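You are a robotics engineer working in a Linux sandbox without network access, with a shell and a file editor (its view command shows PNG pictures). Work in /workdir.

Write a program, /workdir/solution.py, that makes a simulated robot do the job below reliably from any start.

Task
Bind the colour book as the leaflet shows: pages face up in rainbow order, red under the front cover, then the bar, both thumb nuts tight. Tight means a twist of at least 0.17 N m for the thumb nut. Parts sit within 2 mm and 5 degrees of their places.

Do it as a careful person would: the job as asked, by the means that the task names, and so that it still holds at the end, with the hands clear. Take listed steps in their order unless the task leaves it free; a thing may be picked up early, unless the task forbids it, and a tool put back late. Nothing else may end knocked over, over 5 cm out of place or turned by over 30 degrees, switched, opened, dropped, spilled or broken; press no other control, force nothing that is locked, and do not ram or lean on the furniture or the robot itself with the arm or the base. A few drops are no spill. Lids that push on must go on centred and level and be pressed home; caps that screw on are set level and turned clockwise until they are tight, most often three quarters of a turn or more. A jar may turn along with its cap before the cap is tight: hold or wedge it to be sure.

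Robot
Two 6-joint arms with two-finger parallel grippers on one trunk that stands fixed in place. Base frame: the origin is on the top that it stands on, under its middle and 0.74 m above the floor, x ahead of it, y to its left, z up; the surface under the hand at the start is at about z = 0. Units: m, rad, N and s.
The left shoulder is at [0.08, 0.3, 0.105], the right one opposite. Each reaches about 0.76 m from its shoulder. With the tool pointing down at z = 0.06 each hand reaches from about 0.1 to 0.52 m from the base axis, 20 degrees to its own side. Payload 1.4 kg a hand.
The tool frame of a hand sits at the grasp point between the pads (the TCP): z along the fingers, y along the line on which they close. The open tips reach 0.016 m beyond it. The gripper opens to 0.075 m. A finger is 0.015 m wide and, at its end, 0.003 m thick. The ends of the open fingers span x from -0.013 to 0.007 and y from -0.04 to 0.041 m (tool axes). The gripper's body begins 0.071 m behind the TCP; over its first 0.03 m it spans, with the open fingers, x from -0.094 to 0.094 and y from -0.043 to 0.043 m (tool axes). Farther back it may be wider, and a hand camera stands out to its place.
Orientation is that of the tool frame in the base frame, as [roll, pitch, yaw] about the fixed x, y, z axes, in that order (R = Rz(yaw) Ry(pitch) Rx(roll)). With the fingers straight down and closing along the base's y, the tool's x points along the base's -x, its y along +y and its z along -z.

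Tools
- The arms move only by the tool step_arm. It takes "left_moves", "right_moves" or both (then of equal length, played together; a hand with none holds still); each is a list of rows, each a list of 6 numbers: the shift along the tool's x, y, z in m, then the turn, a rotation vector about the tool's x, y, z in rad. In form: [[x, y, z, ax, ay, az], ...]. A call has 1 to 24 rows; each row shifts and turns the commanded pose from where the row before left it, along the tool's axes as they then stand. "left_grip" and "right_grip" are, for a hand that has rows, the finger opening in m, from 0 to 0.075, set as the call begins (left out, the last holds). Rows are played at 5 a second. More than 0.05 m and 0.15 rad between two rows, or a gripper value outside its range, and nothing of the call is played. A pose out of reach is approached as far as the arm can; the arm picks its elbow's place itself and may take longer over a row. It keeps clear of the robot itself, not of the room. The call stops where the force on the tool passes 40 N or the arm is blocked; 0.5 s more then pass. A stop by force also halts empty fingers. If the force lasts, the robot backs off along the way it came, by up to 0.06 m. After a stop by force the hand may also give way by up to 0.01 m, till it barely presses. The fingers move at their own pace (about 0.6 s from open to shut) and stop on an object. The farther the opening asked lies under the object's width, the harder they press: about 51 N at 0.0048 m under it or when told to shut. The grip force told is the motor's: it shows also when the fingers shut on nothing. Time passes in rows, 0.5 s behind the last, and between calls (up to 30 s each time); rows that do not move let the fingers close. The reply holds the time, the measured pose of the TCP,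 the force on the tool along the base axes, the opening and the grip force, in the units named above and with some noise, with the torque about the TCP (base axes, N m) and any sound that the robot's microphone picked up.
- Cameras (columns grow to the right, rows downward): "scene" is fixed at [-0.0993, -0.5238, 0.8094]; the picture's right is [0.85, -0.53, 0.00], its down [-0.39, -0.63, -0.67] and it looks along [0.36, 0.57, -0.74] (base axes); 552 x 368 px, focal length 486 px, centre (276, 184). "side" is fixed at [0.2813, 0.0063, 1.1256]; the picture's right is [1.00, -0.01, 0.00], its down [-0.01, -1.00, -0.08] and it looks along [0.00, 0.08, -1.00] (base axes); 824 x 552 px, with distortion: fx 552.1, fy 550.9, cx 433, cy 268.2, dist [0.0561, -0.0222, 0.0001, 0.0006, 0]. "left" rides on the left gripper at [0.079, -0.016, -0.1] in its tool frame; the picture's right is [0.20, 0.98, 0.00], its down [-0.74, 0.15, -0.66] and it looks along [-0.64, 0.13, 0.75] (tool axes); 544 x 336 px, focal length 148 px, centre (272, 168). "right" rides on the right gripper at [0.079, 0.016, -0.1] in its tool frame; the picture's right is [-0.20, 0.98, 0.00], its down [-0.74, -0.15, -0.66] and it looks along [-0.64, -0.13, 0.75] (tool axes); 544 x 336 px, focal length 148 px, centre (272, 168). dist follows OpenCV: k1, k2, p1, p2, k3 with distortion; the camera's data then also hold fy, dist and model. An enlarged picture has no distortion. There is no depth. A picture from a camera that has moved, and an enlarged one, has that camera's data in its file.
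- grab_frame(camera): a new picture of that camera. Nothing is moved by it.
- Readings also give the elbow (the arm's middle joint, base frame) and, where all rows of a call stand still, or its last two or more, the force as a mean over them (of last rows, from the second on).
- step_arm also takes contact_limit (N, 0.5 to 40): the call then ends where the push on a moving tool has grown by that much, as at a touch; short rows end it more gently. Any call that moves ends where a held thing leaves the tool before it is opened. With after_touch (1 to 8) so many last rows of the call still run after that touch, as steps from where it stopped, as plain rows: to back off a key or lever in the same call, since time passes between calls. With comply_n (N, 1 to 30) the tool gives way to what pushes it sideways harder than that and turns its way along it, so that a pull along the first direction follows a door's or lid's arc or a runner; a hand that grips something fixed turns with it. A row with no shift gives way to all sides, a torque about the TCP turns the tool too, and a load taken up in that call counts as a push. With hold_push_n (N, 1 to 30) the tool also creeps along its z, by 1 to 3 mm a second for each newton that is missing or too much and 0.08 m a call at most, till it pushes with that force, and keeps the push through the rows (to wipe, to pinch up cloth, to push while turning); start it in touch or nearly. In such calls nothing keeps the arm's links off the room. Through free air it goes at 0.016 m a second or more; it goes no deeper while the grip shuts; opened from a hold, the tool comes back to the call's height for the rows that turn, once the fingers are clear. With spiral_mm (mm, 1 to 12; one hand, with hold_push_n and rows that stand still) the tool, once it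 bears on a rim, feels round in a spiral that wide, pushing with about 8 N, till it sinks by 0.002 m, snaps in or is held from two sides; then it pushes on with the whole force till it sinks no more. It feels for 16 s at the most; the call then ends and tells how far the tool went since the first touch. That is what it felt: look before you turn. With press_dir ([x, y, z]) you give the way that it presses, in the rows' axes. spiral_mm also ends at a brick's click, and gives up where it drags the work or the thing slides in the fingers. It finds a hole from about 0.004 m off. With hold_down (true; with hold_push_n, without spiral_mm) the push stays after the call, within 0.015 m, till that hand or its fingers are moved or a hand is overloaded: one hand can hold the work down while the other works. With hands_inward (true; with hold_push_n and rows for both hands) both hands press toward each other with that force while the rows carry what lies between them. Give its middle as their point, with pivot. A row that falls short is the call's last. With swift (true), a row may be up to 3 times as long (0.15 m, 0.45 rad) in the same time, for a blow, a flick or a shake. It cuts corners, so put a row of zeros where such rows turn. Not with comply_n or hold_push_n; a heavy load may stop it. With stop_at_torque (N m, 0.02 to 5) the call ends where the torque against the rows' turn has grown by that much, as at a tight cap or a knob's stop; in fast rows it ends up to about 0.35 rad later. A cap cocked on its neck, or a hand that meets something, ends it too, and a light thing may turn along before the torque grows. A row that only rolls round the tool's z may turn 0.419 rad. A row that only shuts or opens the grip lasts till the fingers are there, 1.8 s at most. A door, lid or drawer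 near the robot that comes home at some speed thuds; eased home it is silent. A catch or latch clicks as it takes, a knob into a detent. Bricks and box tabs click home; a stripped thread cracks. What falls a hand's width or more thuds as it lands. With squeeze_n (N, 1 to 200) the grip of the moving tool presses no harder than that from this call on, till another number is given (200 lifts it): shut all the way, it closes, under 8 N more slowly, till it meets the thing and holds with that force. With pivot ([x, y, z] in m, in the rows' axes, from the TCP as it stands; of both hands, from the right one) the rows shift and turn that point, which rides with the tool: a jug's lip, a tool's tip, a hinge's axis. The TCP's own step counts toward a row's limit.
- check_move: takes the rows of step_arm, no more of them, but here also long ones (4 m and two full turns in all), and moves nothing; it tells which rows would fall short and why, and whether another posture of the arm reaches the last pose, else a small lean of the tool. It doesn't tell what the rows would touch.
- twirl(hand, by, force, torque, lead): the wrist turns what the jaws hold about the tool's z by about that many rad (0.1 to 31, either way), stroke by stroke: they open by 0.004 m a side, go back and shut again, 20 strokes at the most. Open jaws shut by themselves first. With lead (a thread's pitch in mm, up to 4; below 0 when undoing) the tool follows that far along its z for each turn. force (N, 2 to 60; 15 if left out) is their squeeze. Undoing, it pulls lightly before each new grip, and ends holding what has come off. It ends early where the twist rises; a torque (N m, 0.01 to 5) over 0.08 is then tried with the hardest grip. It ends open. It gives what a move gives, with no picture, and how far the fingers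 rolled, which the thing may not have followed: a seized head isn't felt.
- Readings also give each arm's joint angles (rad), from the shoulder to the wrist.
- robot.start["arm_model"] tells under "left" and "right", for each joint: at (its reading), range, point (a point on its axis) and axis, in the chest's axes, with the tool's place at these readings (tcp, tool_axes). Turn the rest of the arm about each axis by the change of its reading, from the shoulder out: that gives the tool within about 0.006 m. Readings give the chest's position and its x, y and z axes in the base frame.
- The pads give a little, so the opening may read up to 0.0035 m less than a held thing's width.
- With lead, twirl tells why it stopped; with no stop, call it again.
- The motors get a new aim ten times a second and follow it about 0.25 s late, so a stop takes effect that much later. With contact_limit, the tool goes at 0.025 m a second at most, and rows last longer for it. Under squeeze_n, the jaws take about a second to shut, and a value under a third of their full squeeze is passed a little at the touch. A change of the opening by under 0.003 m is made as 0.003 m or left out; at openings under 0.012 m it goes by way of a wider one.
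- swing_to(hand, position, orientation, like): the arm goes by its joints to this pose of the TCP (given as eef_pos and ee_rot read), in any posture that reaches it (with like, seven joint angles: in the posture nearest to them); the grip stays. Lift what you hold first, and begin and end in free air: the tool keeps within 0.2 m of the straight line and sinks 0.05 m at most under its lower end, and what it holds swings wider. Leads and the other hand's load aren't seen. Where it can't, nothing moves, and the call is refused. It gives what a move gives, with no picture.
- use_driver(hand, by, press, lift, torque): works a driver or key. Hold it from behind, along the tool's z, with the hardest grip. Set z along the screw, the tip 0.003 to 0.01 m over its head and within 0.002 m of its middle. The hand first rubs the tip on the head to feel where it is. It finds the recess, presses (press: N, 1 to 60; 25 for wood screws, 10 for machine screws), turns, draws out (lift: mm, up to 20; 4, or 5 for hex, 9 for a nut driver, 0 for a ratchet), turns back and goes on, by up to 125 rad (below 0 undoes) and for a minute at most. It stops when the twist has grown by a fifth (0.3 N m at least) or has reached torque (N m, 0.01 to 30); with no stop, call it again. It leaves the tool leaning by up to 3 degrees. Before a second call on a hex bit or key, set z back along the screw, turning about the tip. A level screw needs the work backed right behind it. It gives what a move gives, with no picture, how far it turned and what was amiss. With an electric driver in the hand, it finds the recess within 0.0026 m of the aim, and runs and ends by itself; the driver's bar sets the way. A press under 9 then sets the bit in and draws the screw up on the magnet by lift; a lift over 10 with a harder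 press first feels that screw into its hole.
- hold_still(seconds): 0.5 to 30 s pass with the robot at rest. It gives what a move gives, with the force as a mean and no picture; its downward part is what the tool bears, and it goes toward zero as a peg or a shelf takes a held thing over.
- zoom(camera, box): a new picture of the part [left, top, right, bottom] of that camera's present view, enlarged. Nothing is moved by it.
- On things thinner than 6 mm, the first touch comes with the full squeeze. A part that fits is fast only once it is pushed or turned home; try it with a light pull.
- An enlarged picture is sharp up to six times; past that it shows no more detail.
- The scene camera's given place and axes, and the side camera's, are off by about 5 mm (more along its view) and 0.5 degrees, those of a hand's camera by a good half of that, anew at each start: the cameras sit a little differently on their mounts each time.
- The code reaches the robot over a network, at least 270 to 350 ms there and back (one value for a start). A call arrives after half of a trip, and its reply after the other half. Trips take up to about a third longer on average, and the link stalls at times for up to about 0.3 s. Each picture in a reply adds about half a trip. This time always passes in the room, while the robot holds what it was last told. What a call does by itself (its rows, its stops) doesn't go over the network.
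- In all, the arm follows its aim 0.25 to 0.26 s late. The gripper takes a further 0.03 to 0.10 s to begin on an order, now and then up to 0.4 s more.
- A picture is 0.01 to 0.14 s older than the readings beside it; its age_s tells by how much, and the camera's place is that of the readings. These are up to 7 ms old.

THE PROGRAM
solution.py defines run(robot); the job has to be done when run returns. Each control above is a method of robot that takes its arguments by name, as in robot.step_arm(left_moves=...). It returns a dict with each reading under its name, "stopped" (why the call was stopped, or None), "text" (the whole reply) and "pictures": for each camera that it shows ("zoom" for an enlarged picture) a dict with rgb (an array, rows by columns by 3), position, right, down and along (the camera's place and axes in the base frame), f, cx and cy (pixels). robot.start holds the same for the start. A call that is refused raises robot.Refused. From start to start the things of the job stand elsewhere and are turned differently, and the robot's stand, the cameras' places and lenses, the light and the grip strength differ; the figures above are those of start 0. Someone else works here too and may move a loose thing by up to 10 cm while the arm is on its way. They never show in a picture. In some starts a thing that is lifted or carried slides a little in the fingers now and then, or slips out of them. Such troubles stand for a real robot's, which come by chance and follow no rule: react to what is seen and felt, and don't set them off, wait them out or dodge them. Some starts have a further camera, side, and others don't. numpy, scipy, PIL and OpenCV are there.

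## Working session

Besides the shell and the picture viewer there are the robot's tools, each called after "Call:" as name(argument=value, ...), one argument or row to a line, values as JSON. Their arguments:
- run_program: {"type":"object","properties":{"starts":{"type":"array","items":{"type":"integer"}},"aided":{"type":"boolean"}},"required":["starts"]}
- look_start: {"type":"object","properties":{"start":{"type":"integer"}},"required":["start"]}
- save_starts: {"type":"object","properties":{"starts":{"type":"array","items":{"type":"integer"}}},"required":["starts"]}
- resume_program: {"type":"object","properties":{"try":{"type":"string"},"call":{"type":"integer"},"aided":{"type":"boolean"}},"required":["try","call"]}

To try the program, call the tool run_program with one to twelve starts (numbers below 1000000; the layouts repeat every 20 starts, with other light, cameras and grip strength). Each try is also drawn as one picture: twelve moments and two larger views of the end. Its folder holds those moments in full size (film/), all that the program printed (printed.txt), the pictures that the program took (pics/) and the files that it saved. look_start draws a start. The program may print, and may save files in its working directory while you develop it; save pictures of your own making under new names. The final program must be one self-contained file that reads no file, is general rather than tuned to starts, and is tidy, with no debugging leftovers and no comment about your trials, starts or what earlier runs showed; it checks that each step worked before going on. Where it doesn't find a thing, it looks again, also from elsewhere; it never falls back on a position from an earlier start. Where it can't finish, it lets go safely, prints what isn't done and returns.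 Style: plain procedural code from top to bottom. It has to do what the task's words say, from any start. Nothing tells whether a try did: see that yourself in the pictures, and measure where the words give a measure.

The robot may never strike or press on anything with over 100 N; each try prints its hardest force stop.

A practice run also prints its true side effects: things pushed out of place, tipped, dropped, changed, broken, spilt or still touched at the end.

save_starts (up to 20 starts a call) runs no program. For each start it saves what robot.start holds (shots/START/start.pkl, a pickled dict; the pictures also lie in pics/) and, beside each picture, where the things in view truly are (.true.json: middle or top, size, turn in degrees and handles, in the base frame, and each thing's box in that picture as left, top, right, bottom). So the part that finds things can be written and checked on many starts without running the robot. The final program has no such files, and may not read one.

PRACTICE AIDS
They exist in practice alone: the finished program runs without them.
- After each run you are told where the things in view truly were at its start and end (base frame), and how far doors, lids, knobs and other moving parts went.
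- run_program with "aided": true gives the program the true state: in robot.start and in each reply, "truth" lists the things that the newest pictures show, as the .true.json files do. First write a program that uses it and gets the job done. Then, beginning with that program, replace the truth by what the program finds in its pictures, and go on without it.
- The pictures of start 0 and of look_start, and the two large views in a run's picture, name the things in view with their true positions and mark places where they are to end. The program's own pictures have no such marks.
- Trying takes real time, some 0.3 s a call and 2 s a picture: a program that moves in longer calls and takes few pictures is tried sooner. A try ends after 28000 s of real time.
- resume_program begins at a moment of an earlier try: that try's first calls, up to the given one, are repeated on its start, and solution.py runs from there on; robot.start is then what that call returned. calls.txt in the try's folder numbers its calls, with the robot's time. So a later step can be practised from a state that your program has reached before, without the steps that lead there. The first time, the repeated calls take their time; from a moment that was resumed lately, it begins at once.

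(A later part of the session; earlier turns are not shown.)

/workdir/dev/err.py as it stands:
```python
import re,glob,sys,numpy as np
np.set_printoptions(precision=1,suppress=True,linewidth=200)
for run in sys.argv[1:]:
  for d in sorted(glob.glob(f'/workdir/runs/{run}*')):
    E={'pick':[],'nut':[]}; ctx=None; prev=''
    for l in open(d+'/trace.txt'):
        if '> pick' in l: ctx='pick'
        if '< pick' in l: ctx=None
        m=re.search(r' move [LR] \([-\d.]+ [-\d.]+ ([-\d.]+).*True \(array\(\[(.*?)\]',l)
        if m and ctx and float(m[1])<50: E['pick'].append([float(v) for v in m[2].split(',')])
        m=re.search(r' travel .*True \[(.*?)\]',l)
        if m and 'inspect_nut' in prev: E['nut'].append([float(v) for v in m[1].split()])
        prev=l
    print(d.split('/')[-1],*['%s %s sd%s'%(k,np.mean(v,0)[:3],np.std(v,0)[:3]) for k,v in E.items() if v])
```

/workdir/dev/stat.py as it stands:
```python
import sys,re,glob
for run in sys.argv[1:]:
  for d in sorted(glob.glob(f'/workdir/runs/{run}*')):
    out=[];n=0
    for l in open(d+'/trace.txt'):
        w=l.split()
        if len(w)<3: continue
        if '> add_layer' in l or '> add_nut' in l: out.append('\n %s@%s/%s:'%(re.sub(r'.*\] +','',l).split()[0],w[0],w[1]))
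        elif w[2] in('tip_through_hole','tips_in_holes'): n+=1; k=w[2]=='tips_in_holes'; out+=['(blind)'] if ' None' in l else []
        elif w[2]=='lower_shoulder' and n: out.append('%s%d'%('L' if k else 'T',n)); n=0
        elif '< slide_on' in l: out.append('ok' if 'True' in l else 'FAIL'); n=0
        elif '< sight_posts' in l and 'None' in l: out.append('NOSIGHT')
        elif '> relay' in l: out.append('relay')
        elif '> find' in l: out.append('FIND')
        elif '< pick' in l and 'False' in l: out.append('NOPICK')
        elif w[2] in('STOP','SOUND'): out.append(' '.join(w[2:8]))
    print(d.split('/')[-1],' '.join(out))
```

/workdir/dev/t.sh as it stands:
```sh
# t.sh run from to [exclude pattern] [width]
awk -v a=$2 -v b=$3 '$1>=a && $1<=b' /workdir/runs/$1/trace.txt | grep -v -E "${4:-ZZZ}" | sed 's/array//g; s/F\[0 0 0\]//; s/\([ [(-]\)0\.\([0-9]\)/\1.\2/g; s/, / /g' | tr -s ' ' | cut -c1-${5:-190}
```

```bash
cd /workdir && python3 dev/nuts.py 029 | cut -c1-400; ls runs | tail -30
```

```text
029_start34 
  nut0@696: setL 5.2/84 4.4/84 3.8/84 3.2/83 2.6/83 1.4/82 0.9/82 0.2/82 -0.4/82 [8 1 3 2 6 7 7 10 13 22 18 24] -0.5/97 
  nut1@910: setR 5.4/97 4.9/98 4.2/98 3.6/98 3.0/99 2.4/99 1.7/100 1.0/100 0.5/101 -0.1/102 [13 20 28] -0.4/104
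029_start35 
029_start36 
  nut0@625: setL 4.5/82 3.8/82 3.2/82 2.6/81 1.9/81 0.9/81 0.2/80 -0.3/80 [6 0 3 1 0 0 1 2 0 0] -1.0/80 [6 2 4 11 4 10] -1.3/89 [23] -1.3/91 
  nut1@850: setL 4.4/91 4.0/91 3.3/91 2.8/91 2.2/92 1.4/93 0.9/93 0.3/93 -0.2/94 -0.9/94 [13 18 25] -0.7/108
029_start37 
  nut0@611: setL 5.3/84 4.6/83 4.0/83 3.4/83 2.8/83 1.7/83 1.1/82 0.4/82 [7 0 4 3 2 5 2 -1 1 0 -1 0] -0.2/82 [11 13 18 19] -0.4/91 [25] -0.5/91 
  nut1@820: FIND@820 FIND@832 FIND@843
029_start38 
  nut0@620: setL 4.7/93 4.0/92 3.3/91 2.7/91 2.2/91 1.1/90 0.5/90 -0.2/89 -0.8/89 [6 4 1 1 1 2 1 -3 1 5 4 10 9] -1.2/90 [20 30] -1.1/94 
  nut1@848: setL 4.6/94 4.1/95 3.5/95 2.8/96 2.3/97 1.6/97 0.9/97 0.4/98 -0.3/99 -0.8/99 [18 18 21 26] 0.0/105
029_start39 
  nut0@674: setL 5.0/90 4.4/90 3.8/90 3.1/90 2.5/90 1.5/91 0.9/91 0.2/92 -0.5/92 [6 15 12 26] -0.8/97 
  nut1@876: setR 5.0/96 4.4/96 3.8/96 3.2/97 2.4/97 1.9/97 1.3/97 0.7/98 0.1/99 -0.5/100 [6 -3 7 18 22 18 4 23] -0.8/108
029_start42 
  nut0@700: NOPICK@703 FIND@703 setL 5.2/81 4.5/81 4.0/81 3.2/81 2.8/81 1.6/81 0.9/80 [6] 0.4/81 [7 5 9 7 1 7 6 -1 0 0 -4 -1 0 0] -0.3/81 [8 5 3 1 4 4 4 3 10 6 16 17 22 23] -0.6/86 
  nut1@919: NOPICK@922 FIND@922 setR 5.0/87 4.6/87 4.0/87 3.3/88 2.7/88 2.0/89 1.4/89 0.8/90 0.2/91 -0.4/91 [9 16 24] -0.7/94
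029_start44 
  nut0@715: setL 4.9/85 4.1/85 3.5/85 2.9/85 2.2/85 1.2/85 0.7/85 -0.1/85 -0.7/86 [7 12 21 17 19 24] -0.9/96 
  nut1@927: setR 5.2/97 4.7/98 3.9/98 3.3/99 2.8/99 2.1/100 1.5/101 0.9/101 0.3/102 [6 2 0 4 -2 0 0 6 2 3 -1 -1] -0.4/103 [9 18 24] -1.0/109
029_start45 
  nut0@636: setL 5.0/89 4.4/90 3.8/90 3.2/89 2.6/89 1.5/88 0.9/89 0.3/89 -0.3/89 [7 14 10 15] -0.5/93 [16 20 17 26] -0.3/108 
  nut1@861: setL 4.9/108 4.3/109 3.8/109 3.0/109 2.5/109 1.9/110 1.2/110 0.8/111 0.0/111 [6 2] -0.4/113 [8 19 15 25] -0.7/117
029_start47 
  nut0@636: setL 4.5/87 3.7/87 3.2/87 2.6/87 2.0/86 0.8/86 0.2/86 [7 4 1 -1 1 2 -1 0 -2 1 -3 0] -0.5/87 -1.0/87 [6 2 -2 0 0 1 4 7 10 20 14 15 19] -1.1/95 [27] -1.1/96 
  nut1@871: setL 4.5/96 4.1/96 3.6/97 2.9/97 2.2/99 1.7/99 1.2/100 0.5/100 -0.1/101 -0.8/102 [21 20 22 24] -1.0/104
029_start50 
  nut0@761: setL 5.0/88 4.4/88 3.9/87 3.3/86 2.6/86 1.4/86 0.9/86 0.2/86 -0.3/86 [13 14 21 19 23] -0.6/92 
  nut1@950: setL 5.0/92 4.5/92 3.8/93 3.2/93 2.5/93 1.9/93 1.2/93 0.6/93 0.0/94 [10] -0.6/94 [15 19 15 28] -0.5/101
029_start51 
  nut0@559: setL 5.1/91 4.6/90 3.9/90 3.4/90 2.8/90 1.7/90 1.0/90 0.3/90 -0.4/90 [7 2 1 8] -0.6/90 [15 25] -0.6/92 
  nut1@744: setL 4.6/92 4.1/94 3.6/94 2.9/95 2.3/95 1.7/96 1.1/97 0.6/97 -0.1/98 -0.6/100 [10 18 16 18 24] -0.5/114
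026_start21
026_start22
026_start24
026_start25
026_start26
026_start27
026_start28
026_start29
026_start30
026_start32
026_start33
027_start27
028_start10
028_start12
028_start2
028_start6
028_start7
028_start9
029_start34
029_start35
029_start36
029_start37
029_start38
029_start39
029_start42
029_start44
029_start45
029_start47
029_start50
029_start51
```

```bash
cd /workdir && for r in 029_start45 029_start34 026_start25; do echo $r; grep -B3 ' inspect_nut' runs/$r/trace.txt | grep book_by_bar | awk '{printf "%s:%s,%s,%s ", $1,$5,$6,$8} END {print ""}'; done; sh dev/t.sh 029_start45 700 735 'measure' 170
```

```text
029_start45
691:(315.3,-1.6,y-89.9 705:(315.5,-1.1,y-90.4 719:(314.8,-0.5,y-90.3 733:(313.4,0.3,y-89.4 747:(313.1,0.7,y-89.5 761:(311.7,1.3,y-88.8 775:(311.9,1.6,y-89.1 794:(311.7,2.2,y-89.0 819:(312.1,4.1,y-89.5 844:(308.4,7.6,y-93.8 860:(295.6,17.1,y-108.6 911:(294.2,17.6,y-108.8 924:(294.3,17.4,y-109.0 937:(294.4,17.9,y-109.0 949:(294.2,18.0,y-109.4 961:(294.1,18.2,y-109.5 973:(293.2,18.5,y-110.4 985:(293.0,18.9,y-110.6 998:(292.7,18.6,y-111.3 1021:(293.4,19.5,y-111.8 1045:(292.1,19.0,y-113.3 1062:(296.3,19.7,y-117.8 
029_start34
750:(305.9,14.3,y-84.5 764:(305.4,13.8,y-84.5 778:(304.6,14.1,y-84.0 792:(304.0,14.4,y-83.7 806:(303.7,14.5,y-83.7 820:(302.3,14.7,y-82.7 834:(301.8,14.9,y-82.6 854:(301.7,14.8,y-82.5 879:(301.4,15.1,y-82.6 909:(283.3,22.1,y-97.7 945:(274.0,22.8,y-97.6 959:(274.4,21.4,y-98.1 973:(274.9,20.6,y-98.5 987:(275.0,20.0,y-98.7 1001:(275.5,19.8,y-99.0 1015:(275.3,17.7,y-99.6 1029:(275.7,16.9,y-100.0 1043:(276.1,15.9,y-100.5 1062:(276.2,15.5,y-101.0 1087:(276.7,14.2,y-102.1 1109:(278.7,12.9,y-104.4 
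026_start25

 701 1116 move L (333.5 46.9 80.0 y27.7 t179.0) = True (([ .9 -.6 -1. 5.4 2.6 -.2]) ([ .3 -1.5 -4.7]))
 702 1118 set_aim L = None 
 704 1125 travel L (333.2 46.5 80.0 y-162.9 t180.0) = True [.7 .4 .8 1.2 1. .1]
 705 1125 book_by_bar = (315.5 -1.1 4.7 y-90.4 t0.0) 
 706 1125 inspect_nut = [(334.2 46.7 54.1 y-81.3 t0.0) .0044] 
 707 1130 travel L (334.2 46.7 65.8 y-112.7 t180.0) = True [ .2 1.9 -2.4 4.4 6.3 1.2]
 708 1132 lower_shoulder L .0016 = True tool (334.0 48.9 60.5 y-112.8 t179.1) F[-1.1 .1 1.4]
 710 1135 check_load L = v710 (-2.0 -.7 -5.9 y-149.2 t0.9) w22.1 z [42.4] 
 710 1135 clear_of_bar = True 
 712 1145 move L (335.5 48.2 60.3 y-167.8 t179.1) (335.6 46.3 60.3 y137.2 t179.1) (334.0 45.1 60.3 y82.2 t179.1) (332.2 45.7 60.3 y27.2 t179.1) = True (([-2.1 1. -2.7 -1.
 712 1145 turn_nut = -.0100 to 3.84 press 11 raw .12 lag -10.6 F[ 3.6 -7. 10. ] (330.1 46.7 57.6 y27.3 t178.9) 
 712 1145 give_stroke = None span 3.84 h 4.00 twist -.010 tight False
 713 1147 move L (330.1 46.7 57.6 y27.3 t178.9) = True (([ 1. -.2 1.4 -.1 -8.1 -.3]) ([ 1.9 -1.6 1.7]))
 715 1150 move L (331.1 46.6 80.0 y27.4 t179.1) = True (([ .9 -.5 -1.9 2. -1.6 -.2]) ([ 0. -.7 -4.3]))
 716 1152 set_aim L = None 
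 718 1159 travel L (333.8 46.8 80.0 y-162.8 t180.0) = True [ .2 .3 .3 -1. -1.9 .4]
 719 1159 book_by_bar = (314.8 -.5 4.6 y-90.3 t0.0) 
 720 1159 inspect_nut = [(333.5 47.3 53.4 y-97.0 t0.0) .0038] 
 721 1164 travel L (333.5 47.3 65.1 y-112.7 t180.0) = True [-1.5 1.1 -2.7 5.7 8.7 4.2]
 722 1167 lower_shoulder L .0013 = True tool (331.6 48.9 60.4 y-112.6 t179.0) F[-4.1 2.4 -.1]
 724 1169 check_load L = v724 (-.6 -.7 -6.4 y-164.0 t0.9) w22.7 z [41.9] 
 724 1169 clear_of_bar = True 
 726 1179 move L (332.3 49.2 60.4 y-167.7 t179.0) (332.7 48.5 60.4 y137.3 t179.0) (332.3 47.8 60.4 y82.3 t179.0) (331.5 47.8 60.4 y27.3 t179.0) = True (([-2.2 .4 -3. -1. 
 726 1179 turn_nut = -.0150 to 3.84 press 11 raw .11 lag -12.9 F[ 4.5 -5.9 9.3] (329.3 48.2 57.3 y27.7 t178.7) 
 726 1179 give_stroke = None span 3.84 h 3.39 twist -.015 tight False
 727 1181 move L (329.3 48.2 57.3 y27.7 t178.7) = True (([ .9 -.6 1.4 2.2 -8. -1.4]) ([ .4 -.6 1.3]))
 729 1184 move L (330.3 47.9 80.0 y27.6 t179.0) = True (([ .5 .1 -2.1 1.4 1.4 1.9]) ([-.1 0. -4.4]))
 730 1186 set_aim L = None 
 732 1193 travel L (333.0 47.4 80.0 y-162.8 t180.0) = True [-1. .8 .9 .4 .5 3.6]
 733 1193 book_by_bar = (313.4 .3 4.9 y-89.4 t0.0) 
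 734 1193 inspect_nut = [(331.7 48.3 53.1 y-89.3 t0.0) .0032] 
 735 1198 travel L (331.7 48.3 64.8 y-112.8 t180.0) = True [-.4 .7 -.6 1.2 3.3 -1.3]
```

```bash
cd /workdir && sh dev/t.sh 029_start45 819 862 'measure| move ' 170; sh dev/t.sh 029_start34 879 946 'measure| move ' 170
```

```text
 819 1396 book_by_bar = (312.1 4.1 5.1 y-89.5 t0.0) 
 820 1396 inspect_nut = [(330.3 52.2 49.9 y-103.0 t0.0) -.0003] 
 821 1401 travel L (330.3 52.2 61.6 y-112.5 t180.0) = True [-.3 -.6 -3.1 1.9 5. .6]
 823 1403 check_load L = v823 (.7 -.7 -8.2 y-171.0 t0.6) w23.5 z [38.4] 
 823 1403 clear_of_bar = True 
 824 1407 turn_nut = .0200 to .30 press 11 raw .14 lag -19.9 F[-6.1 4. 9.6] (329.5 53.1 56.4 y-129.4 t179.1) 
 825 1409 turn_nut = -.0150 to .60 press 12 raw .10 lag -18.9 F[-3. 2.8 9.3] (330.2 52.8 56.3 y-146.6 t179.2) 
 826 1412 turn_nut = -.0100 to .90 press 11 raw .10 lag -23.7 F[-6.4 5.9 8.6] (329.5 52.4 56.3 y-163.6 t179.5) 
 827 1414 turn_nut = -.0600 to 1.20 press 11 raw .05 lag -19.0 F[-6.4 4.6 8.1] (329.7 52.6 56.4 y179.0 t179.5) 
 828 1417 turn_nut = .0000 to 1.50 press 11 raw .11 lag -19.0 F[-6.2 4.5 8.3] (330.1 53.0 56.4 y161.8 t179.2) 
 829 1419 turn_nut = -.0200 to 1.80 press 11 raw .09 lag -20.0 F[-3.5 3.7 9.5] (330.3 52.7 56.3 y144.7 t179.4) 
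 830 1422 turn_nut = .0100 to 2.10 press 11 raw .12 lag -19.0 F[ 6.9 -6.2 11. ] (329.6 53.1 56.3 y127.5 t179.7) 
 831 1424 turn_nut = .0200 to 2.40 press 12 raw .13 lag -16.9 F[ 3.9 -4. 10.9] (330.1 53.6 56.1 y110.2 t179.7) 
 832 1427 turn_nut = .0000 to 2.70 press 12 raw .11 lag -15.3 F[ 6.2 -5.6 11.7] (329.9 53.2 55.9 y93.1 t179.7) 
 833 1429 turn_nut = .0000 to 3.00 press 11 raw .11 lag -16.0 F[ 2.4 -2.7 8.1] (329.9 53.7 55.7 y76.0 t179.7) 
 834 1432 turn_nut = .0700 to 3.30 press 11 raw .18 lag -20.5 F[ 4.8 -6. 10.2] (330.4 53.5 55.7 y59.1 t179.6) 
 835 1434 turn_nut = .1400 to 3.57 press 15 raw .25 lag -20.4 F[ 4.8 -4.7 13.4] (329.7 53.6 54.8 y43.9 t179.5) 
 836 1436 turn_nut = .1000 to 3.74 press 19 raw .21 lag -27.6 F[ 2.5 -5. 16.3] (329.0 54.6 54.1 y34.5 t179.4) 
 837 1439 turn_nut = .1550 to 3.84 press 17 raw .27 lag -28.0 F[ 1.9 -2.6 14. ] (328.2 55.5 54.2 y28.7 t179.3) 
 837 1439 give_stroke = None span 3.84 h -.47 twist .155 tight False
 841 1446 set_aim L = None 
 843 1454 travel L (329.7 52.3 80.0 y-162.6 t180.0) = True [-.5 -.1 -.4 1.6 1. 1.3]
 844 1454 book_by_bar = (308.4 7.6 4.7 y-93.8 t0.0) 
 845 1454 inspect_nut = [(330.5 54.1 49.2 y-92.9 t0.0) -.0005] 
 846 1458 travel L (330.5 54.1 60.9 y-112.3 t180.0) = True [ 1.3 .6 .1 1. -.4 3.2]
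 847 1461 lower_shoulder L .0041 = True tool (330.7 54.7 55.3 y-112.2 t179.0) F[-2.7 1.5 1.4]
 849 1463 check_load L = v849 (-1.4 -.7 -5.3 y-160.7 t1.1) w23.8 z [37.9] 
 849 1463 clear_of_bar = True 
 850 1466 turn_nut = .1600 to .15 press 20 raw .28 lag -37.0 F[-4.3 1.8 17.9] (330.5 56.7 51.9 y-119.7 t177.3) 
 851 1468 turn_nut = .2000 to .30 press 21 raw .32 lag -36.3 F[-3.5 1.3 19.1] (330.0 57.1 51.7 y-128.2 t177.5) 
 852 1471 turn_nut = .1700 to .39 press 23 raw .29 lag -35.8 F[-4.1 3.2 18.1] (328.5 58.0 51.7 y-133.6 t177.7) 
 853 1473 turn_nut = .2600 to .53 press 21 raw .38 lag -46.2 F[-3. 3.2 20.4] (329.9 58.5 51.4 y-140.3 t177.4) 
 854 1473 check_load L = v854 (-1.3 -.7 -5.3 y-160.5 t1.0) w23.8 z [34.3] 
 854 1473 clear_of_bar = True 
 854 1473 give_stroke = None span 3.84 h -.55 twist .260 tight True
 858 1480 set_aim L = None 
 859 1483 travel L (329.6 54.3 80.0 y-167.4 t180.0) = True [ .6 -.2 -.1 -.2 1.5 4.5]
 860 1483 book_by_bar = (295.6 17.1 4.6 y-108.6 t0.0) 
 861 1483 inspect_nut = [(328.7 56.5 49.3 y-95.6 t0.0) -.0003] 
 861 1483 < screw_down = True 
 861 1483 < add_nut = True 
 861 1483 STATE ('add_nut' 1)
 861 1483 > add_nut [L R] 1
 861 1483 > fetch [L R] second nut L (297.3 -34.2 60.3 y-108.6 t0.0)
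 861 1483 > relay [L R] second nut L (297.3 -34.2 60.3 y-108.6 t0.0)
 862 1488 travel L (295.6 409.9 120.0 y-155.0 t174.3) = True [ .8 2.1 .9 4.6 -10.8 15.5]
 862 1488 > pick R second nut (.0 .0 7.7 y180.0 t180.0)
 879 1402 book_by_bar = (301.4 15.1 5.4 y-82.6 t0.0) 
 880 1402 inspect_nut = [(313.2 65.1 50.0 y-77.8 t0.0) -.0004] 
 881 1406 travel L (313.2 65.1 61.7 y-112.8 t180.0) = True [-.8 .6 -.5 4.3 -0. -2.4]
 882 1409 lower_shoulder L .0035 = True tool (311.4 66.0 57.3 y-113.1 t179.1) F[-3.3 2.7 1.3]
 884 1411 check_load L = v884 (-.7 .4 -6.7 y-144.1 t1.0) w22.8 z [38.2] 
 884 1411 clear_of_bar = True 
 885 1414 turn_nut = .0000 to .30 press 11 raw .11 lag -5.2 F[-5.7 3.8 9.8] (313.1 65.7 56.0 y-130.8 t178.7) 
 886 1417 turn_nut = .0000 to .60 press 11 raw .11 lag -14.1 F[-5.3 5.3 7.7] (313.1 65.7 56.2 y-147.3 t179.3) 
 887 1419 turn_nut = .0100 to .90 press 11 raw .12 lag -14.2 F[-5.9 5.2 9.1] (313.6 65.3 56.0 y-164.5 t179.3) 
 888 1422 turn_nut = .0800 to 1.20 press 12 raw .19 lag -22.4 F[-4.2 4.8 8.9] (313.8 64.7 55.8 y178.9 t179.3) 
 889 1424 turn_nut = .0100 to 1.45 press 16 raw .12 lag -15.1 F[-5.1 5.8 12.4] (313.8 64.3 55.4 y163.9 t179.3) 
 890 1426 turn_nut = .0300 to 1.75 press 12 raw .14 lag -16.8 F[-3.9 3.3 9.7] (313.5 63.9 55.6 y146.7 t179.3) 
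 891 1429 turn_nut = .0200 to 2.05 press 13 raw .13 lag -19.0 F[ 6.2 -4.5 12.7] (311.9 63.4 55.6 y129.5 t179.2) 
 892 1431 turn_nut = .0600 to 2.35 press 12 raw .17 lag -22.6 F[ 3.3 -3.9 12.5] (311.7 63.4 55.6 y112.5 t179.1) 
 893 1434 turn_nut = .0700 to 2.63 press 15 raw .18 lag -16.0 F[ 5.2 -6.4 14.8] (310.8 63.4 55.1 y96.1 t178.8) 
 894 1436 turn_nut = .0750 to 2.90 press 15 raw .19 lag -29.7 F[ 4.7 -4.5 14.7] (310.7 63.5 54.9 y81.5 t178.8) 
 895 1439 turn_nut = .1000 to 3.16 press 16 raw .22 lag -36.6 F[ 2.4 -3.5 13.4] (310.2 63.6 54.8 y67.0 t178.4) 
 896 1441 turn_nut = .1300 to 3.39 press 17 raw .25 lag -35.1 F[ 3.4 -4.1 14. ] (308.7 64.3 54.5 y53.9 t178.5) 
 897 1443 turn_nut = .2200 to 3.57 press 19 raw .34 lag -40.1 F[ 1.7 -3.9 17.1] (306.1 67.0 54.2 y43.5 t178.6) 
 898 1445 turn_nut = .1800 to 3.64 press 26 raw .30 lag -43.0 F[ .3 -.5 21.4] (305.8 67.5 53.2 y39.8 t178.6) 
 899 1448 turn_nut = .2400 to 3.76 press 26 raw .36 lag -47.3 F[ 2.1 -4.6 23. ] (304.7 68.9 52.0 y33.1 t178.6) 
 900 1448 check_load L = v900 (-1.1 .4 -5.8 y-149.0 t1.0) w22.4 z [34.2] 
 900 1448 clear_of_bar = True 
 900 1448 give_stroke = None span 3.84 h -.51 twist .240 tight True
 904 1455 set_aim L = None 
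 906 1462 travel L (313.1 65.0 80.0 y-152.9 t180.0) = True [-0. .1 -0. -.2 1. -.2]
 907 1462 book_by_bar = None 
 908 1465 travel L (313.1 65.0 80.0 y-152.9 t180.0) = True [-0. -.3 -.1 -2.4 1.1 2.7]
 909 1465 book_by_bar = (283.3 22.1 5.3 y-97.7 t0.0) 
 910 1465 inspect_nut = [(308.4 67.2 49.9 y-91.3 t0.0) -.0005] 
 910 1465 < screw_down = True 
 910 1465 < add_nut = True 
 910 1465 STATE ('add_nut' 1)
 910 1465 > add_nut [L R] 1
 910 1465 > fetch [L R] second nut R (294.8 -27.9 61.1 y-97.7 t0.0)
 911 1470 travel L (295.6 409.9 120.0 y-155.0 t174.3) = True [ 2. 3. -.2 3.5 -4.3 23.1]
 911 1470 > pick R second nut (.0 .0 7.7 y154.3 t180.0)
 912 1473 travel R (262.9 -173.6 60.7 y164.3 t180.0) = True [ .1 -.4 -.7 -.1 6.8 -4.8]
 917 1482 set_aim R = None 
 918 1482 check_load R = v918 (1.2 -.1 -6.0 y26.4 t0.7) w23.1 z [62.9] 
 918 1482 < pick = True 
 918 1482 < fetch = True 
 918 1482 > set_on R 1
 919 1485 travel R (299.1 -29.9 89.1 y154.2 t179.3) = True [ .6 .9 1. 4.6 -1.8 -.1]
 920 1485 check_load R = v920 (1.3 -.2 -6.1 y26.4 t0.7) w23.1 z [72.2] 
 921 1485 book_by_bar = (274.2 22.1 5.0 y-97.4 t0.0) M [14.8 -1.5 24.2]
 922 1488 travel R (290.1 -29.8 89.2 y154.2 t179.3) = True [ .4 -.8 -3.5 -8.7 8.7 -5.1]
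 923 1488 check_load R = v923 (1.3 -.2 -6.1 y26.4 t0.7) w23.1 z [67.6] 
 924 1488 book_by_bar = (274.3 22.2 5.8 y-97.4 t0.0) M [ 5. -3.4 18.7]
 925 1488 sight_tip = [ .4 -.7 0. ] 
 927 1492 check_load R = v927 (1.2 -.1 -5.9 y26.5 t0.8) w23.1 z [51.5] 
 928 1492 book_by_bar = (275.0 22.2 5.6 y-97.5 t0.0) M [-.4 -.2 2.9]
 930 1495 book_by_bar = (275.1 21.9 5.4 y-97.5 t0.0) M [-.3 -.3 2.8]
 932 1497 book_by_bar = (275.1 22.1 5.5 y-97.5 t0.0) M [ .6 -0. 2.7]
 934 1499 book_by_bar = (274.5 21.8 5.2 y-97.5 t0.0) M [ .9 -.2 2.6]
 936 1504 lower_shoulder R .0089 = True z [44.2] F[-2.9 -3. 1.7]
 937 1504 check_load R = v937 (1.0 -.2 -5.7 y27.5 t0.1) w23.1 z [44.2] 
 938 1504 book_by_bar = (274.9 21.8 5.3 y-97.6 t0.0) M [ .3 -.7 -4.1]
 938 1504 < set_on = True 
 939 1508 turn_nut = .0000 to .60 press 11 raw .13 lag 17.1 F[ 4.9 4.7 11.8] (286.5 -28.6 59.7 y119.6 t179.3) 
 939 1508 give_stroke = None span .60 h 5.60 twist .000 tight False
 943 1514 set_aim R = None 
 943 1514 > screw_down R 1
 944 1517 travel R (286.5 -28.2 80.0 y155.2 t180.0) = True [ .3 -.2 .6 1.1 .1 6.6]
 945 1517 book_by_bar = (274.0 22.8 5.1 y-97.6 t0.0) 
 946 1517 inspect_nut = [(286.0 -28.1 55.5 y-104.4 t0.0) .0054] 
```

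```bash
cd /workdir && python3 dev/stat.py 029_start51; python3 dev/err.py 029; grep -n -E "travel|move|lower_sh|< pick|> pick|set_aim" runs/029_start51/trace.txt | awk '$2<215' | sed 's/array//g; s/, / /g' | tr -s ' ' | cut -c1-170 | head -90
```

```text
029_start51 
 pink@84/121: T4 L2 ok 
 purple@117/171: relay T3 L4 ok 
 blue@166/263: STOP step_arm stopped in row 3 NOPICK T7 L5 ok 
 green@221/350: FIND T3 L5 ok 
 yellow@275/430: T4 L9 ok 
 orange@321/498: relay STOP step_arm stopped in row 3 NOPICK relay T3 L7 ok 
 red@385/614: T4 L3 ok 
 front@422/674: NOPICK NOPICK NOPICK T11 L12 ok 
 bar@515/821: FIND T2 L8 ok 
 0@559/894: 
 1@744/1325:
029_start34 pick [-0.9  0.7  0.2] sd[0.9 1.5 1.5] nut [-0.7  0.4 -1.2] sd[0.5 0.6 0.9]
029_start35 pick [-1.1  1.8  0.8] sd[0.8 2.2 1.5]
029_start36 pick [-1.4  0.9  0.5] sd[1.4 1.6 1.6] nut [-0.1  0.2 -0.7] sd[0.5 0.6 0.9]
029_start37 pick [-0.5  0.4  0.5] sd[0.8 1.2 1.1] nut [-0.4 -0.2 -0.6] sd[0.5 0.4 1. ]
029_start38 pick [-1.2  1.1  0.8] sd[1.6 1.7 1.3] nut [-0.1  0.4 -1.2] sd[0.6 0.5 0.7]
029_start39 pick [-0.3  0.8  0.4] sd[0.9 1.8 1.1] nut [ 0.3  0.6 -1.3] sd[0.5 0.7 1.3]
029_start42 pick [-0.7  1.4  1. ] sd[1.2 1.8 1.4] nut [-0.5  0.1 -1.5] sd[0.5 0.4 1. ]
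029_start44 pick [-0.8  1.   0.4] sd[0.8 1.8 1.4] nut [-0.1  0.3 -1.1] sd[0.6 0.5 1.5]
029_start45 pick [-0.2  0.5 -0.2] sd[0.8 1.2 1. ] nut [-0.4  0.3 -1.8] sd[0.8 0.9 1.5]
029_start47 pick [-1.   1.4  0.5] sd[1.  2.1 1.8] nut [-0.3  0.4 -0.8] sd[0.5 0.5 0.5]
029_start50 pick [-0.8  1.1  0.7] sd[1.  1.4 1. ] nut [-0.   0.2 -0.8] sd[0.6 0.6 0.7]
029_start51 pick [0.5 0.5 2.1] sd[3.  0.8 2.2] nut [ 0.1  0.5 -0.6] sd[0.4 0.5 0.7]
2: 1 1 set_aim R = None 
3: 2 4 travel R (330.1 -300.1 120.0 y180.0 t174.3) = True [-0.9 0.2 0.4 2.6 1. 2.2]
28: 9 12 travel R (305.8 -472.2 120.0 y170.0 t174.3) = True [-2.3 -1.2 -0.7 1.4 6.2 -1.5]
58: 16 21 travel R (239.4 -315.8 120.0 y145.0 t174.3) = True [ 1.5 0.1 2. -3.6 -14.5 -2.3]
78: 23 32 travel R (232.1 -179.6 120.0 y-130.0 t174.3) = True [ 0.3 -0.8 -1.5 -8.5 6.1 -1.9]
99: 30 41 travel R (322.2 -116.6 120.0 y180.0 t174.3) = True [ 0.7 1. 0.2 6.9 -2.5 3.8]
117: 36 50 travel R (305.3 -79.3 120.0 y-95.0 t174.3) = True [ 0.4 -0.3 1.2 6.1 -3.3 -4.9]
136: 42 61 travel R (295.7 -410.0 120.0 y155.0 t174.3) = True [-0.7 0.1 -0.2 4. 5.6 5.2]
139: 43 62 set_aim L = None 
140: 44 64 travel L (330.1 299.9 120.0 y180.0 t174.3) = True [ 0.8 -1. -0.5 -1.8 -4. -7.3]
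166: 52 73 travel L (305.8 472.0 120.0 y-170.0 t174.3) = True [-0.2 0. 0.2 -1.8 2.6 -0.8]
187: 59 82 travel L (239.4 315.6 120.0 y-145.0 t174.3) = True [ 1.7 0.8 2.5 1.5 -13.1 5.8]
214: 65 92 travel L (232.1 179.4 120.0 y130.0 t174.3) = True [ 1.1 0.1 -1.5 3.6 5.8 -4.1]
237: 73 102 travel L (322.2 116.4 120.0 y180.0 t174.3) = True [-1.3 -0.8 0.8 1.8 -4.3 -2.2]
261: 79 111 travel L (305.3 79.1 120.0 y95.0 t174.3) = True [-0.4 0.5 0.6 -0.4 -3.9 0.7]
281: 84 121 travel L (295.7 409.8 120.0 y-155.0 t174.3) = True [ 0.6 -0.6 -0.4 -0.4 5.2 -6.4]
287: 84 121 > pick L pink page (0.0 0.0 10.2 y180.0 t180.0)
288: 85 124 travel L (340.6 427.8 62.2 y-179.2 t180.0) = True [-0.4 -0.1 -1.1 1.2 -1.5 -1.9]
290: 87 126 move L (339.7 427.5 27.8 y-179.2 t180.0) = True (([ 0.1 1.1 2. 3.2 -0.5 -0.2]) ([0.9 0.5 3. ]))
291: 88 128 lower_shoulder L 0.0020 = True tool (339.3 428.6 28.0 y-179.1 t179.6) F[-1.3 -1.4 0.9]
292: 90 133 move L (339.3 428.5 80.0 y-179.1 t179.6) = True (([-0.2 0.4 -0.6 -0.7 1.3 2. ]) ([-1.9 -0.8 -4.7]))
293: 91 134 set_aim L = None 
296: 92 134 < pick = True 
299: 94 142 travel L (264.4 207.9 73.2 y88.4 t179.8) (279.4 207.6 65.2 y88.4 t179.8) = True [-0.3 -1.4 -1.1 -3.7 7.8 -3.4]
305: 96 145 move L (295.5 206.8 63.7 y88.4 t179.6) = True (([-0.5 0.1 -1.1 0. 4.2 -1.6]) ([-5.8 1.9 -2.3]))
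315: 104 155 lower_shoulder L 0.0061 = True z [43.5 42.2] F[-4.6 1.4 -0.3]
319: 106 157 move L (294.8 207.6 52.3 y88.4 t179.6) = True (([-0.1 0.1 -0.2 0.8 1.6 1. ]) ([ 6.6 -4.5 1.2]))
329: 110 162 lower_shoulder L 0.0062 = True z [32.8 31.7] F[-2. 0. 1.8]
333: 112 166 move L (293.4 208.4 21.1 y88.4 t179.6) = True (([-0.8 -0.7 -0.8 0.3 5.2 -0.6]) ([-1.3 -0.1 2.9]))
337: 115 170 move L (292.4 208.1 80.0 y88.5 t179.4) = True (([-0. 0.3 0.4 1.5 -2.7 0.1]) ([-1.7 -0.8 -5.6]))
338: 116 171 set_aim L = None 
350: 118 178 travel L (295.7 409.8 120.0 y-155.0 t174.3) = True [ -0.2 0.9 0.3 2.7 3.5 -10.2]
351: 118 178 > pick R purple page (0.0 0.0 10.2 y180.0 t180.0)
352: 119 182 travel R (337.8 -205.4 62.2 y-179.2 t180.0) = True [-0.4 1.6 -0.9 1.8 0.1 1.3]
354: 121 184 move R (337.2 -206.9 27.4 y-179.4 t180.0) = True (([ 0.4 0.3 0.2 -2.3 -1. -1.5]) ([0.2 1.1 4.3]))
355: 123 189 move R (337.4 -206.9 80.0 y-179.5 t179.9) = True (([ 1.2 0.7 -0.6 0.3 -1.7 2. ]) ([-2.3 -1.5 -4.8]))
356: 124 190 set_aim R = None 
359: 125 190 < pick = True 
361: 126 196 travel R (151.1 134.9 16.4 y179.7 t179.6) = True [-5.1 1.7 2.8 7.4 8.3 5.6]
362: 128 200 move R (144.8 134.0 80.0 y-179.8 t179.2) = True (([ 0.3 0.5 -3.4 -4.4 1.2 -0.1]) ([-1.5 -6.1 -3.1]))
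363: 129 202 set_aim R = None 
366: 130 206 travel R (295.7 -410.0 120.0 y155.0 t174.3) = True [ -1.1 -1. -0.1 -3.6 1.7 -16. ]
367: 130 206 > pick L purple page (0.0 0.0 10.2 y180.0 t180.0)
368: 131 211 travel L (150.0 135.0 48.2 y180.0 t180.0) = True [-0.3 -0.7 -0.4 2.9 7.1 8.2]
370: 133 214 move L (150.1 133.3 14.4 y179.8 t180.0) = True (([-2.3 2.5 1.5 7.2 12.3 -3.5]) ([ 2.3 -1. 4.9]))
371: 135 217 lower_shoulder L 0.0015 = True tool (147.4 135.9 16.0 y179.8 t178.9) F[-3.7 4.7 4.2]
372: 137 222 move L (147.7 133.1 80.0 y179.8 t178.8) = True (([-0.6 0.4 0.8 -4.5 -0.3 -1. ]) ([-2.5 -0.4 -4.5]))
373: 138 224 set_aim L = None 
376: 139 224 < pick = True 
379: 141 231 travel L (262.5 211.5 74.8 y88.3 t179.3) (277.5 211.1 66.8 y88.3 t179.3) = True [ 0.2 0.2 0.3 -1.6 -2.2 -3.1]
385: 143 234 move L (292.1 210.3 65.4 y88.5 t179.2) = True (([-0.1 0.1 -0.4 -1.2 0.7 1.9]) ([-7.4 2.8 -3.2]))
393: 149 241 lower_shoulder L 0.0073 = True z [44.2 42.5] F[-3.6 1.4 -0.6]
397: 151 244 move L (291.1 211.6 53.9 y88.5 t179.1) = True (([ 0. 0.3 -0.1 -0.1 0.3 3. ]) ([ 6.2 -5.1 1.1]))
415: 159 254 lower_shoulder L 0.0063 = True z [33.8 32.5] F[-1. 0.3 0.9]
419: 161 257 move L (290.2 212.1 24.0 y88.5 t179.3) = True (([-1. 1.1 -0.5 0.4 5.4 0.7]) ([-1.6 -1.3 2.4]))
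423: 164 262 move L (289.5 212.9 80.0 y88.5 t179.2) = True (([ 0.2 0. 0.8 1.6 -2.7 -1.9]) ([-1.7 0.8 -4.7]))
424: 165 263 set_aim L = None 
435: 166 263 > pick L blue page (0.0 0.0 10.2 y180.0 t180.0)
436: 167 269 travel L (340.8 40.6 62.2 y180.0 t180.0) = True [ 0.9 0.4 1.8 -2.8 -6.5 0.7]
438: 169 271 move L (340.1 41.4 28.3 y179.9 t180.0) = True (([ 1.3 0.3 3.7 -5. -11.4 3. ]) ([0.6 0.8 3.5]))
439: 171 275 lower_shoulder L 0.0020 = True tool (341.4 41.8 31.6 y-179.9 t179.4) F[-2.2 1.4 2.6]
441: 173 280 move L (341.5 42.0 80.0 y-179.9 t179.4) = False (([ 0.5 0.2 -20. 4.7 7.3 0.9]) ([-0.5 0.1 1. ]))
444: 175 284 move L (342.1 42.4 80.0 y-179.9 t179.9) = True (([-0.2 -0.2 0.7 -0. -0. -0. ]) ([-0.6 0.5 -3.5]))
445: 176 285 set_aim L = None 
447: 176 285 < pick = False 
448: 176 285 > pick L blue page (0.0 0.0 10.2 y180.0 t180.0)
449: 177 288 travel L (340.1 41.4 63.3 y179.9 t180.0) = True [ 0.2 0.4 -0.8 0.4 0.5 0.9]
451: 179 290 move L (340.2 41.4 28.0 y179.9 t180.0) = True (([ 0.3 1. 1.3 -1.8 -4.5 2.9]) ([ 1.3 -1.2 2.8]))
452: 181 294 lower_shoulder L 0.0013 = True tool (340.8 42.6 29.3 y-179.9 t179.7) F[-3. 2.5 0.9]
453: 183 299 move L (340.8 42.6 80.0 y-179.9 t179.7) = True (([ 0.5 0.1 -1.1 3.6 2.3 0.9]) ([-1.1 1.1 -4.3]))
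454: 184 300 set_aim L = None 
457: 185 300 < pick = True 
460: 186 307 travel L (258.4 211.8 74.6 y88.7 t179.5) (273.4 211.5 66.6 y88.7 t179.5) = True [ 0.3 0.3 -0.2 0.8 3.7 0. ]
466: 188 310 move L (288.9 211.0 65.2 y88.8 t179.6) = True (([-0.7 -0.2 -0.7 -0.9 6.3 -0.7]) ([-7. 2.1 -2.1]))
482: 202 326 lower_shoulder L 0.0066 = True z [43.8 42.4] F[-1.4 0.9 1. ]
486: 204 329 move L (289.0 211.3 53.6 y88.7 t179.8) = True (([-0.4 0.3 -0.6 -5. 2. 3.8]) ([ 7.8 -2.2 1.3]))
508: 214 341 lower_shoulder L 0.0061 = True z [33.7 33. ] F[-1.9 1.7 1. ]
```

```bash
cd /workdir && sh dev/t.sh 029_start51 321 345 'measure_posts' 180 | head -40; sh dev/t.sh 029_start51 422 460 'measure_posts' 180 | head -50
```

```text
 321 498 measure v321 page (283.3 213.5 20.0 y-91.4 t0.0) [ 3. 3. 2. 30. 30. 30.] = fit[page (283.2 213.3 20.3 y-91.4 t0.1) s[.89 .97 1.0 1.0] h0.08 hs0.72 c(45 .88 .92)] 
 321 498 < inspect_book = [fit[page (283.2 213.3 20.3 y-91.4 t0.1) s[.89 .97 1.0 1.0] h0.08 hs0.72 c(45 .88 .92)] posts[(282.8 213.3 5.4 y-91.4 t0.0) [.97 .89] n[52 40]]] 
 321 498 < lies_on_stack = True 
 321 498 < add_layer = True 
 321 498 STATE ('add_layer' 'orange page')
 321 498 > add_layer [L R] orange page
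 321 498 > fetch [L R] orange page L (282.8 213.3 23.0 y-91.4 t0.0)
 321 498 > relay [L R] orange page L (282.8 213.3 23.0 y-91.4 t0.0)
 322 505 travel L (295.7 409.8 120.0 y-155.0 t174.3) = True [-.3 .5 -.1 .3 1.4 -8.5]
 322 505 > pick R orange page (.0 .0 10.2 y180.0 t180.0)
 323 509 travel R (336.6 -120.9 62.2 y-179.3 t180.0) = True [ 10.7 -.1 3.6 8.9 -20.8 -1.7]
 324 509 measure v324 page (336.6 -120.9 17.0 y0.7 t0.0) [ 6. 6. 7. 50. 50. 60.] = fit[page (336.5 -122.8 17.8 y0.5 t0.6) s[.98 .98 .99 .99] h0.27 hs0.98 c(25 .84 .94)] 
 325 512 move R (336.5 -122.8 28.0 y-179.5 t180.0) = True (([ 10.3 1.3 4. 10.5 -23.6 -4.9]) ([.3 .7 3. ]))
 326 514 lower_shoulder R .0020 = True tool (353.9 -123.8 31.7 y179.5 t178.1) F[-3.9 -1.2 .8]
 328 519 STOP step_arm stopped in row 3 (right hand): the held thing left the tool; the commanded pose is now the measured one
 328 519 move R (353.9 -123.7 80.0 y179.6 t178.1) = False (([ 10.8 1.7 -17.7 5.4 -14.7 -9.7]) ([-.2 -.3 0. ]))
 328 519 check_load R = None None
 328 519 > set_back R (336.5 -122.8 17.8 y0.5 t0.0)
 330 523 move R (364.7 -121.9 80.0 y179.1 t177.2) = True (([-1. -.2 -1.8 -4. 7. 1.7]) ([ .9 .4 -3.3]))
 331 524 set_aim R = None 
 331 524 < set_back = None 
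 331 524 < pick = False 
 331 524 < relay = True 
 331 524 > relay [L R] orange page L (282.8 213.3 23.0 y-91.4 t0.0)
 331 524 > pick R orange page (.0 .0 10.2 y180.0 t180.0)
 332 527 travel R (336.5 -122.8 63.0 y-179.5 t180.0) = True [-1.5 .8 -1.2 -3.7 7.1 -4.7]
 333 527 measure v333 page (336.5 -122.8 17.8 y0.5 t0.0) [ 6. 6. 7. 50. 50. 60.] = fit[page (336.5 -117.5 18.0 y0.9 t0.5) s[.98 .98 .99 .99] h0.33 hs0.99 c(28 .95 .77)] 
 334 530 move R (336.5 -117.5 28.2 y-179.1 t180.0) = True (([-.7 -.8 .9 -1.5 -3.9 .9]) ([1.4 .7 3.9]))
 336 535 move R (335.6 -118.0 80.0 y-179.1 t179.8) = True (([ .2 -.1 -.3 -1.6 1.3 -.1]) ([-1.1 -2.6 -4.5]))
 337 536 set_aim R = None 
 338 536 measure v338 page (336.6 -118.3 68.8 y0.9 t0.3) [ 3. 3. 2. 30. 30. 30.] = fit[page (337.2 -118.1 67.7 y0.9 t0.4) s[.97 .98 .98 .99] h0.24 hs0.74 c(28 .98 .60)] 
 338 536 check_load R = v338 (.6 .2 -11.3 y0.0 t0.6) w52.8 z [64.9 64.7] 
 338 536 < pick = True 
 338 536 > set_back R (150.0 135.0 3.0 y0.0 t0.0)
 339 541 travel R (149.3 134.9 16.4 y180.0 t179.4) = True [-6. -1. 3. -3.2 -.4 3.5]
 341 545 move R (144.7 133.6 80.0 y-179.9 t179.2) = True (([-1. 1.2 .4 1.7 1.4 5.9]) ([-2.2 -5.6 -2.1]))
 342 546 set_aim R = None 
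 342 546 < set_back = None 
 342 546 < relay = True 
 343 551 travel R (295.7 -410.0 120.0 y155.0 t174.3) = True [ -2.6 -1.2 .6 -14.2 9.7 -11.3]
 422 674 measure v422 page (280.4 213.9 26.0 y-91.7 t0.0) [ 3. 3. 2. 30. 30. 30.] = fit[page (279.9 212.9 26.2 y-91.8 t0.2) s[1.0 1.0 1.0 1.0] h0.20 hs0.70 c(7 .84 .75)] 
 422 674 < inspect_book = [fit[page (279.9 212.9 26.2 y-91.8 t0.2) s[1.0 1.0 1.0 1.0] h0.20 hs0.70 c(7 .84 .75)] posts[(279.5 212.7 5.5 y-91.7 t0.0) [.8 .79] n[52 40]]] 
 422 674 < lies_on_stack = True 
 422 674 < add_layer = True 
 422 674 STATE ('add_layer' 'front cover')
 422 674 > add_layer [L R] front cover
 422 674 > fetch [L R] front cover L (279.5 212.7 30.0 y-91.7 t0.0)
 422 674 > pick L front cover (.0 .0 9.7 y180.0 t175.0)
 423 680 travel L (335.6 -36.1 62.7 y-179.3 t175.0) = True [ 1. -.1 6.2 -13.6 -13. 4.7]
 424 680 measure v424 front cover (335.6 -36.1 18.0 y0.7 t0.0) [ 6. 6. 7. 50. 50. 60.] = fit[front cover (340.2 -43.1 19.1 y-.1 t0.2) s[.97 .99 .99 .99] h0.55 hs0.85 c(33 .36 .79)]
 425 683 move L (340.2 -43.1 28.8 y179.9 t175.0) = True (([ 2.7 -.1 6.4 -9.5 -12.3 -.6]) ([0. 1.2 2.8]))
 427 687 lower_shoulder L .0020 = True tool (343.8 -42.4 34.8 y-179.9 t174.2) F[-4.7 5.4 -.4]
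 428 691 check_load L = None None
 428 691 > set_back L (340.2 -43.1 19.1 y-.1 t0.0)
 430 696 move L (344.0 -42.2 80.0 y-179.9 t174.2) = True (([ 1.1 -.6 4.4 -9.5 -9. 1.3]) ([-9.5 9.8 -4.5]))
 431 697 set_aim L = None 
 431 697 < set_back = None 
 431 697 < pick = False 
 431 697 > pick L front cover (.0 .0 9.7 y180.0 t175.0)
 432 699 travel L (340.2 -43.1 63.8 y179.9 t175.0) = True [ 1.5 -.5 7.3 -12.6 -12.6 1.5]
 433 699 measure v433 front cover (340.2 -43.1 19.1 y-.1 t0.0) [ 6. 6. 7. 50. 50. 60.] = fit[front cover (340.4 -42.7 19.3 y-.1 t0.0) s[.98 .99 .99 .99] h0.54 hs0.96 c(34 .33 .86)]
 434 702 move L (340.4 -42.7 29.0 y179.9 t175.0) = True (([ 1.1 -.3 4.7 -7.3 -9.5 2.1]) ([-1. 1.2 2.5]))
 436 706 lower_shoulder L .0020 = True tool (342.2 -42.7 33.9 y-179.9 t174.4) F[-6.3 6.3 -.2]
 437 710 check_load L = None None
 437 710 > set_back L (340.4 -42.7 19.3 y-.1 t0.0)
 439 714 move L (341.9 -41.7 80.0 y-179.9 t174.4) = True (([ 1.5 -.7 4.9 -10.5 -10. 1.3]) ([-8.4 9.5 -3.7]))
 440 715 set_aim L = None 
 440 715 < set_back = None 
 440 715 < pick = False 
 440 715 > pick L front cover (.0 .0 9.7 y180.0 t175.0)
 441 717 travel L (340.4 -42.7 64.0 y179.9 t175.0) = True [ .9 -0. 5.1 -6.4 -8.7 .1]
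 442 717 measure v442 front cover (340.4 -42.7 19.3 y-.1 t0.0) [ 6. 6. 7. 50. 50. 60.] = fit[front cover (340.6 -52.4 19.3 y0.6 t0.1) s[.96 .98 .99 .99] h0.55 hs0.92 c(33 .33 .86)]
 443 720 move L (340.6 -52.4 29.0 y-179.4 t175.0) = True (([ 2.2 -.3 6. -7.9 -12. 1.7]) ([-.7 2.8 2. ]))
 445 724 lower_shoulder L .0020 = True tool (343.7 -52.0 35.1 y-179.1 t174.3) F[-1.8 3.3 1. ]
 446 729 check_load L = None None
 446 729 > set_back L (340.6 -52.4 19.3 y0.6 t0.0)
 448 733 move L (343.8 -51.9 80.0 y-179.1 t174.3) = True (([ 1.2 -.8 5. -10.4 -8.1 1.3]) ([-8.9 11. -3.9]))
 449 734 set_aim L = None 
 449 734 < set_back = None 
 449 734 < pick = False 
 449 734 > pick L front cover (.0 .0 10.0 y180.0 t170.0)
 450 736 travel L (340.6 -52.4 64.3 y-179.4 t170.0) = True [-.4 .6 -6.4 12.2 11.5 -.8]
 451 736 measure v451 front cover (340.6 -52.4 19.3 y0.6 t0.0) [ 6. 6. 7. 50. 50. 60.] = fit[front cover (340.6 -53.2 20.1 y0.8 t0.2) s[.93 .98 .99 .99] h0.55 hs0.68 c(35 .38 .83)]
 452 739 move L (340.6 -53.2 30.1 y-179.2 t170.0) = True (([-.1 .8 -2.3 3.7 5.5 5.9]) ([ 8.2 -9.3 1.1]))
 454 744 move L (341.3 -52.4 80.0 y-178.8 t170.3) = True (([ 1.1 0. 1.5 -5.2 -5.9 -.5]) ([-6.9 7.4 -4.5]))
 455 745 set_aim L = None 
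 456 745 measure v456 front cover (342.4 -53.0 71.9 y1.1 t0.3) [ 3. 3. 2. 30. 30. 30.] = fit[front cover (342.6 -52.7 74.0 y1.1 t0.4) s[.93 .93 .99 .99] h0.34 hs0.56 c(33 .37 .61)]
 456 745 check_load L = v456 (-1.1 .3 -7.8 y-.1 t10.0) w53.0 z [69.8 69.9] 
 456 745 < pick = True 
 456 745 < fetch = True 
```

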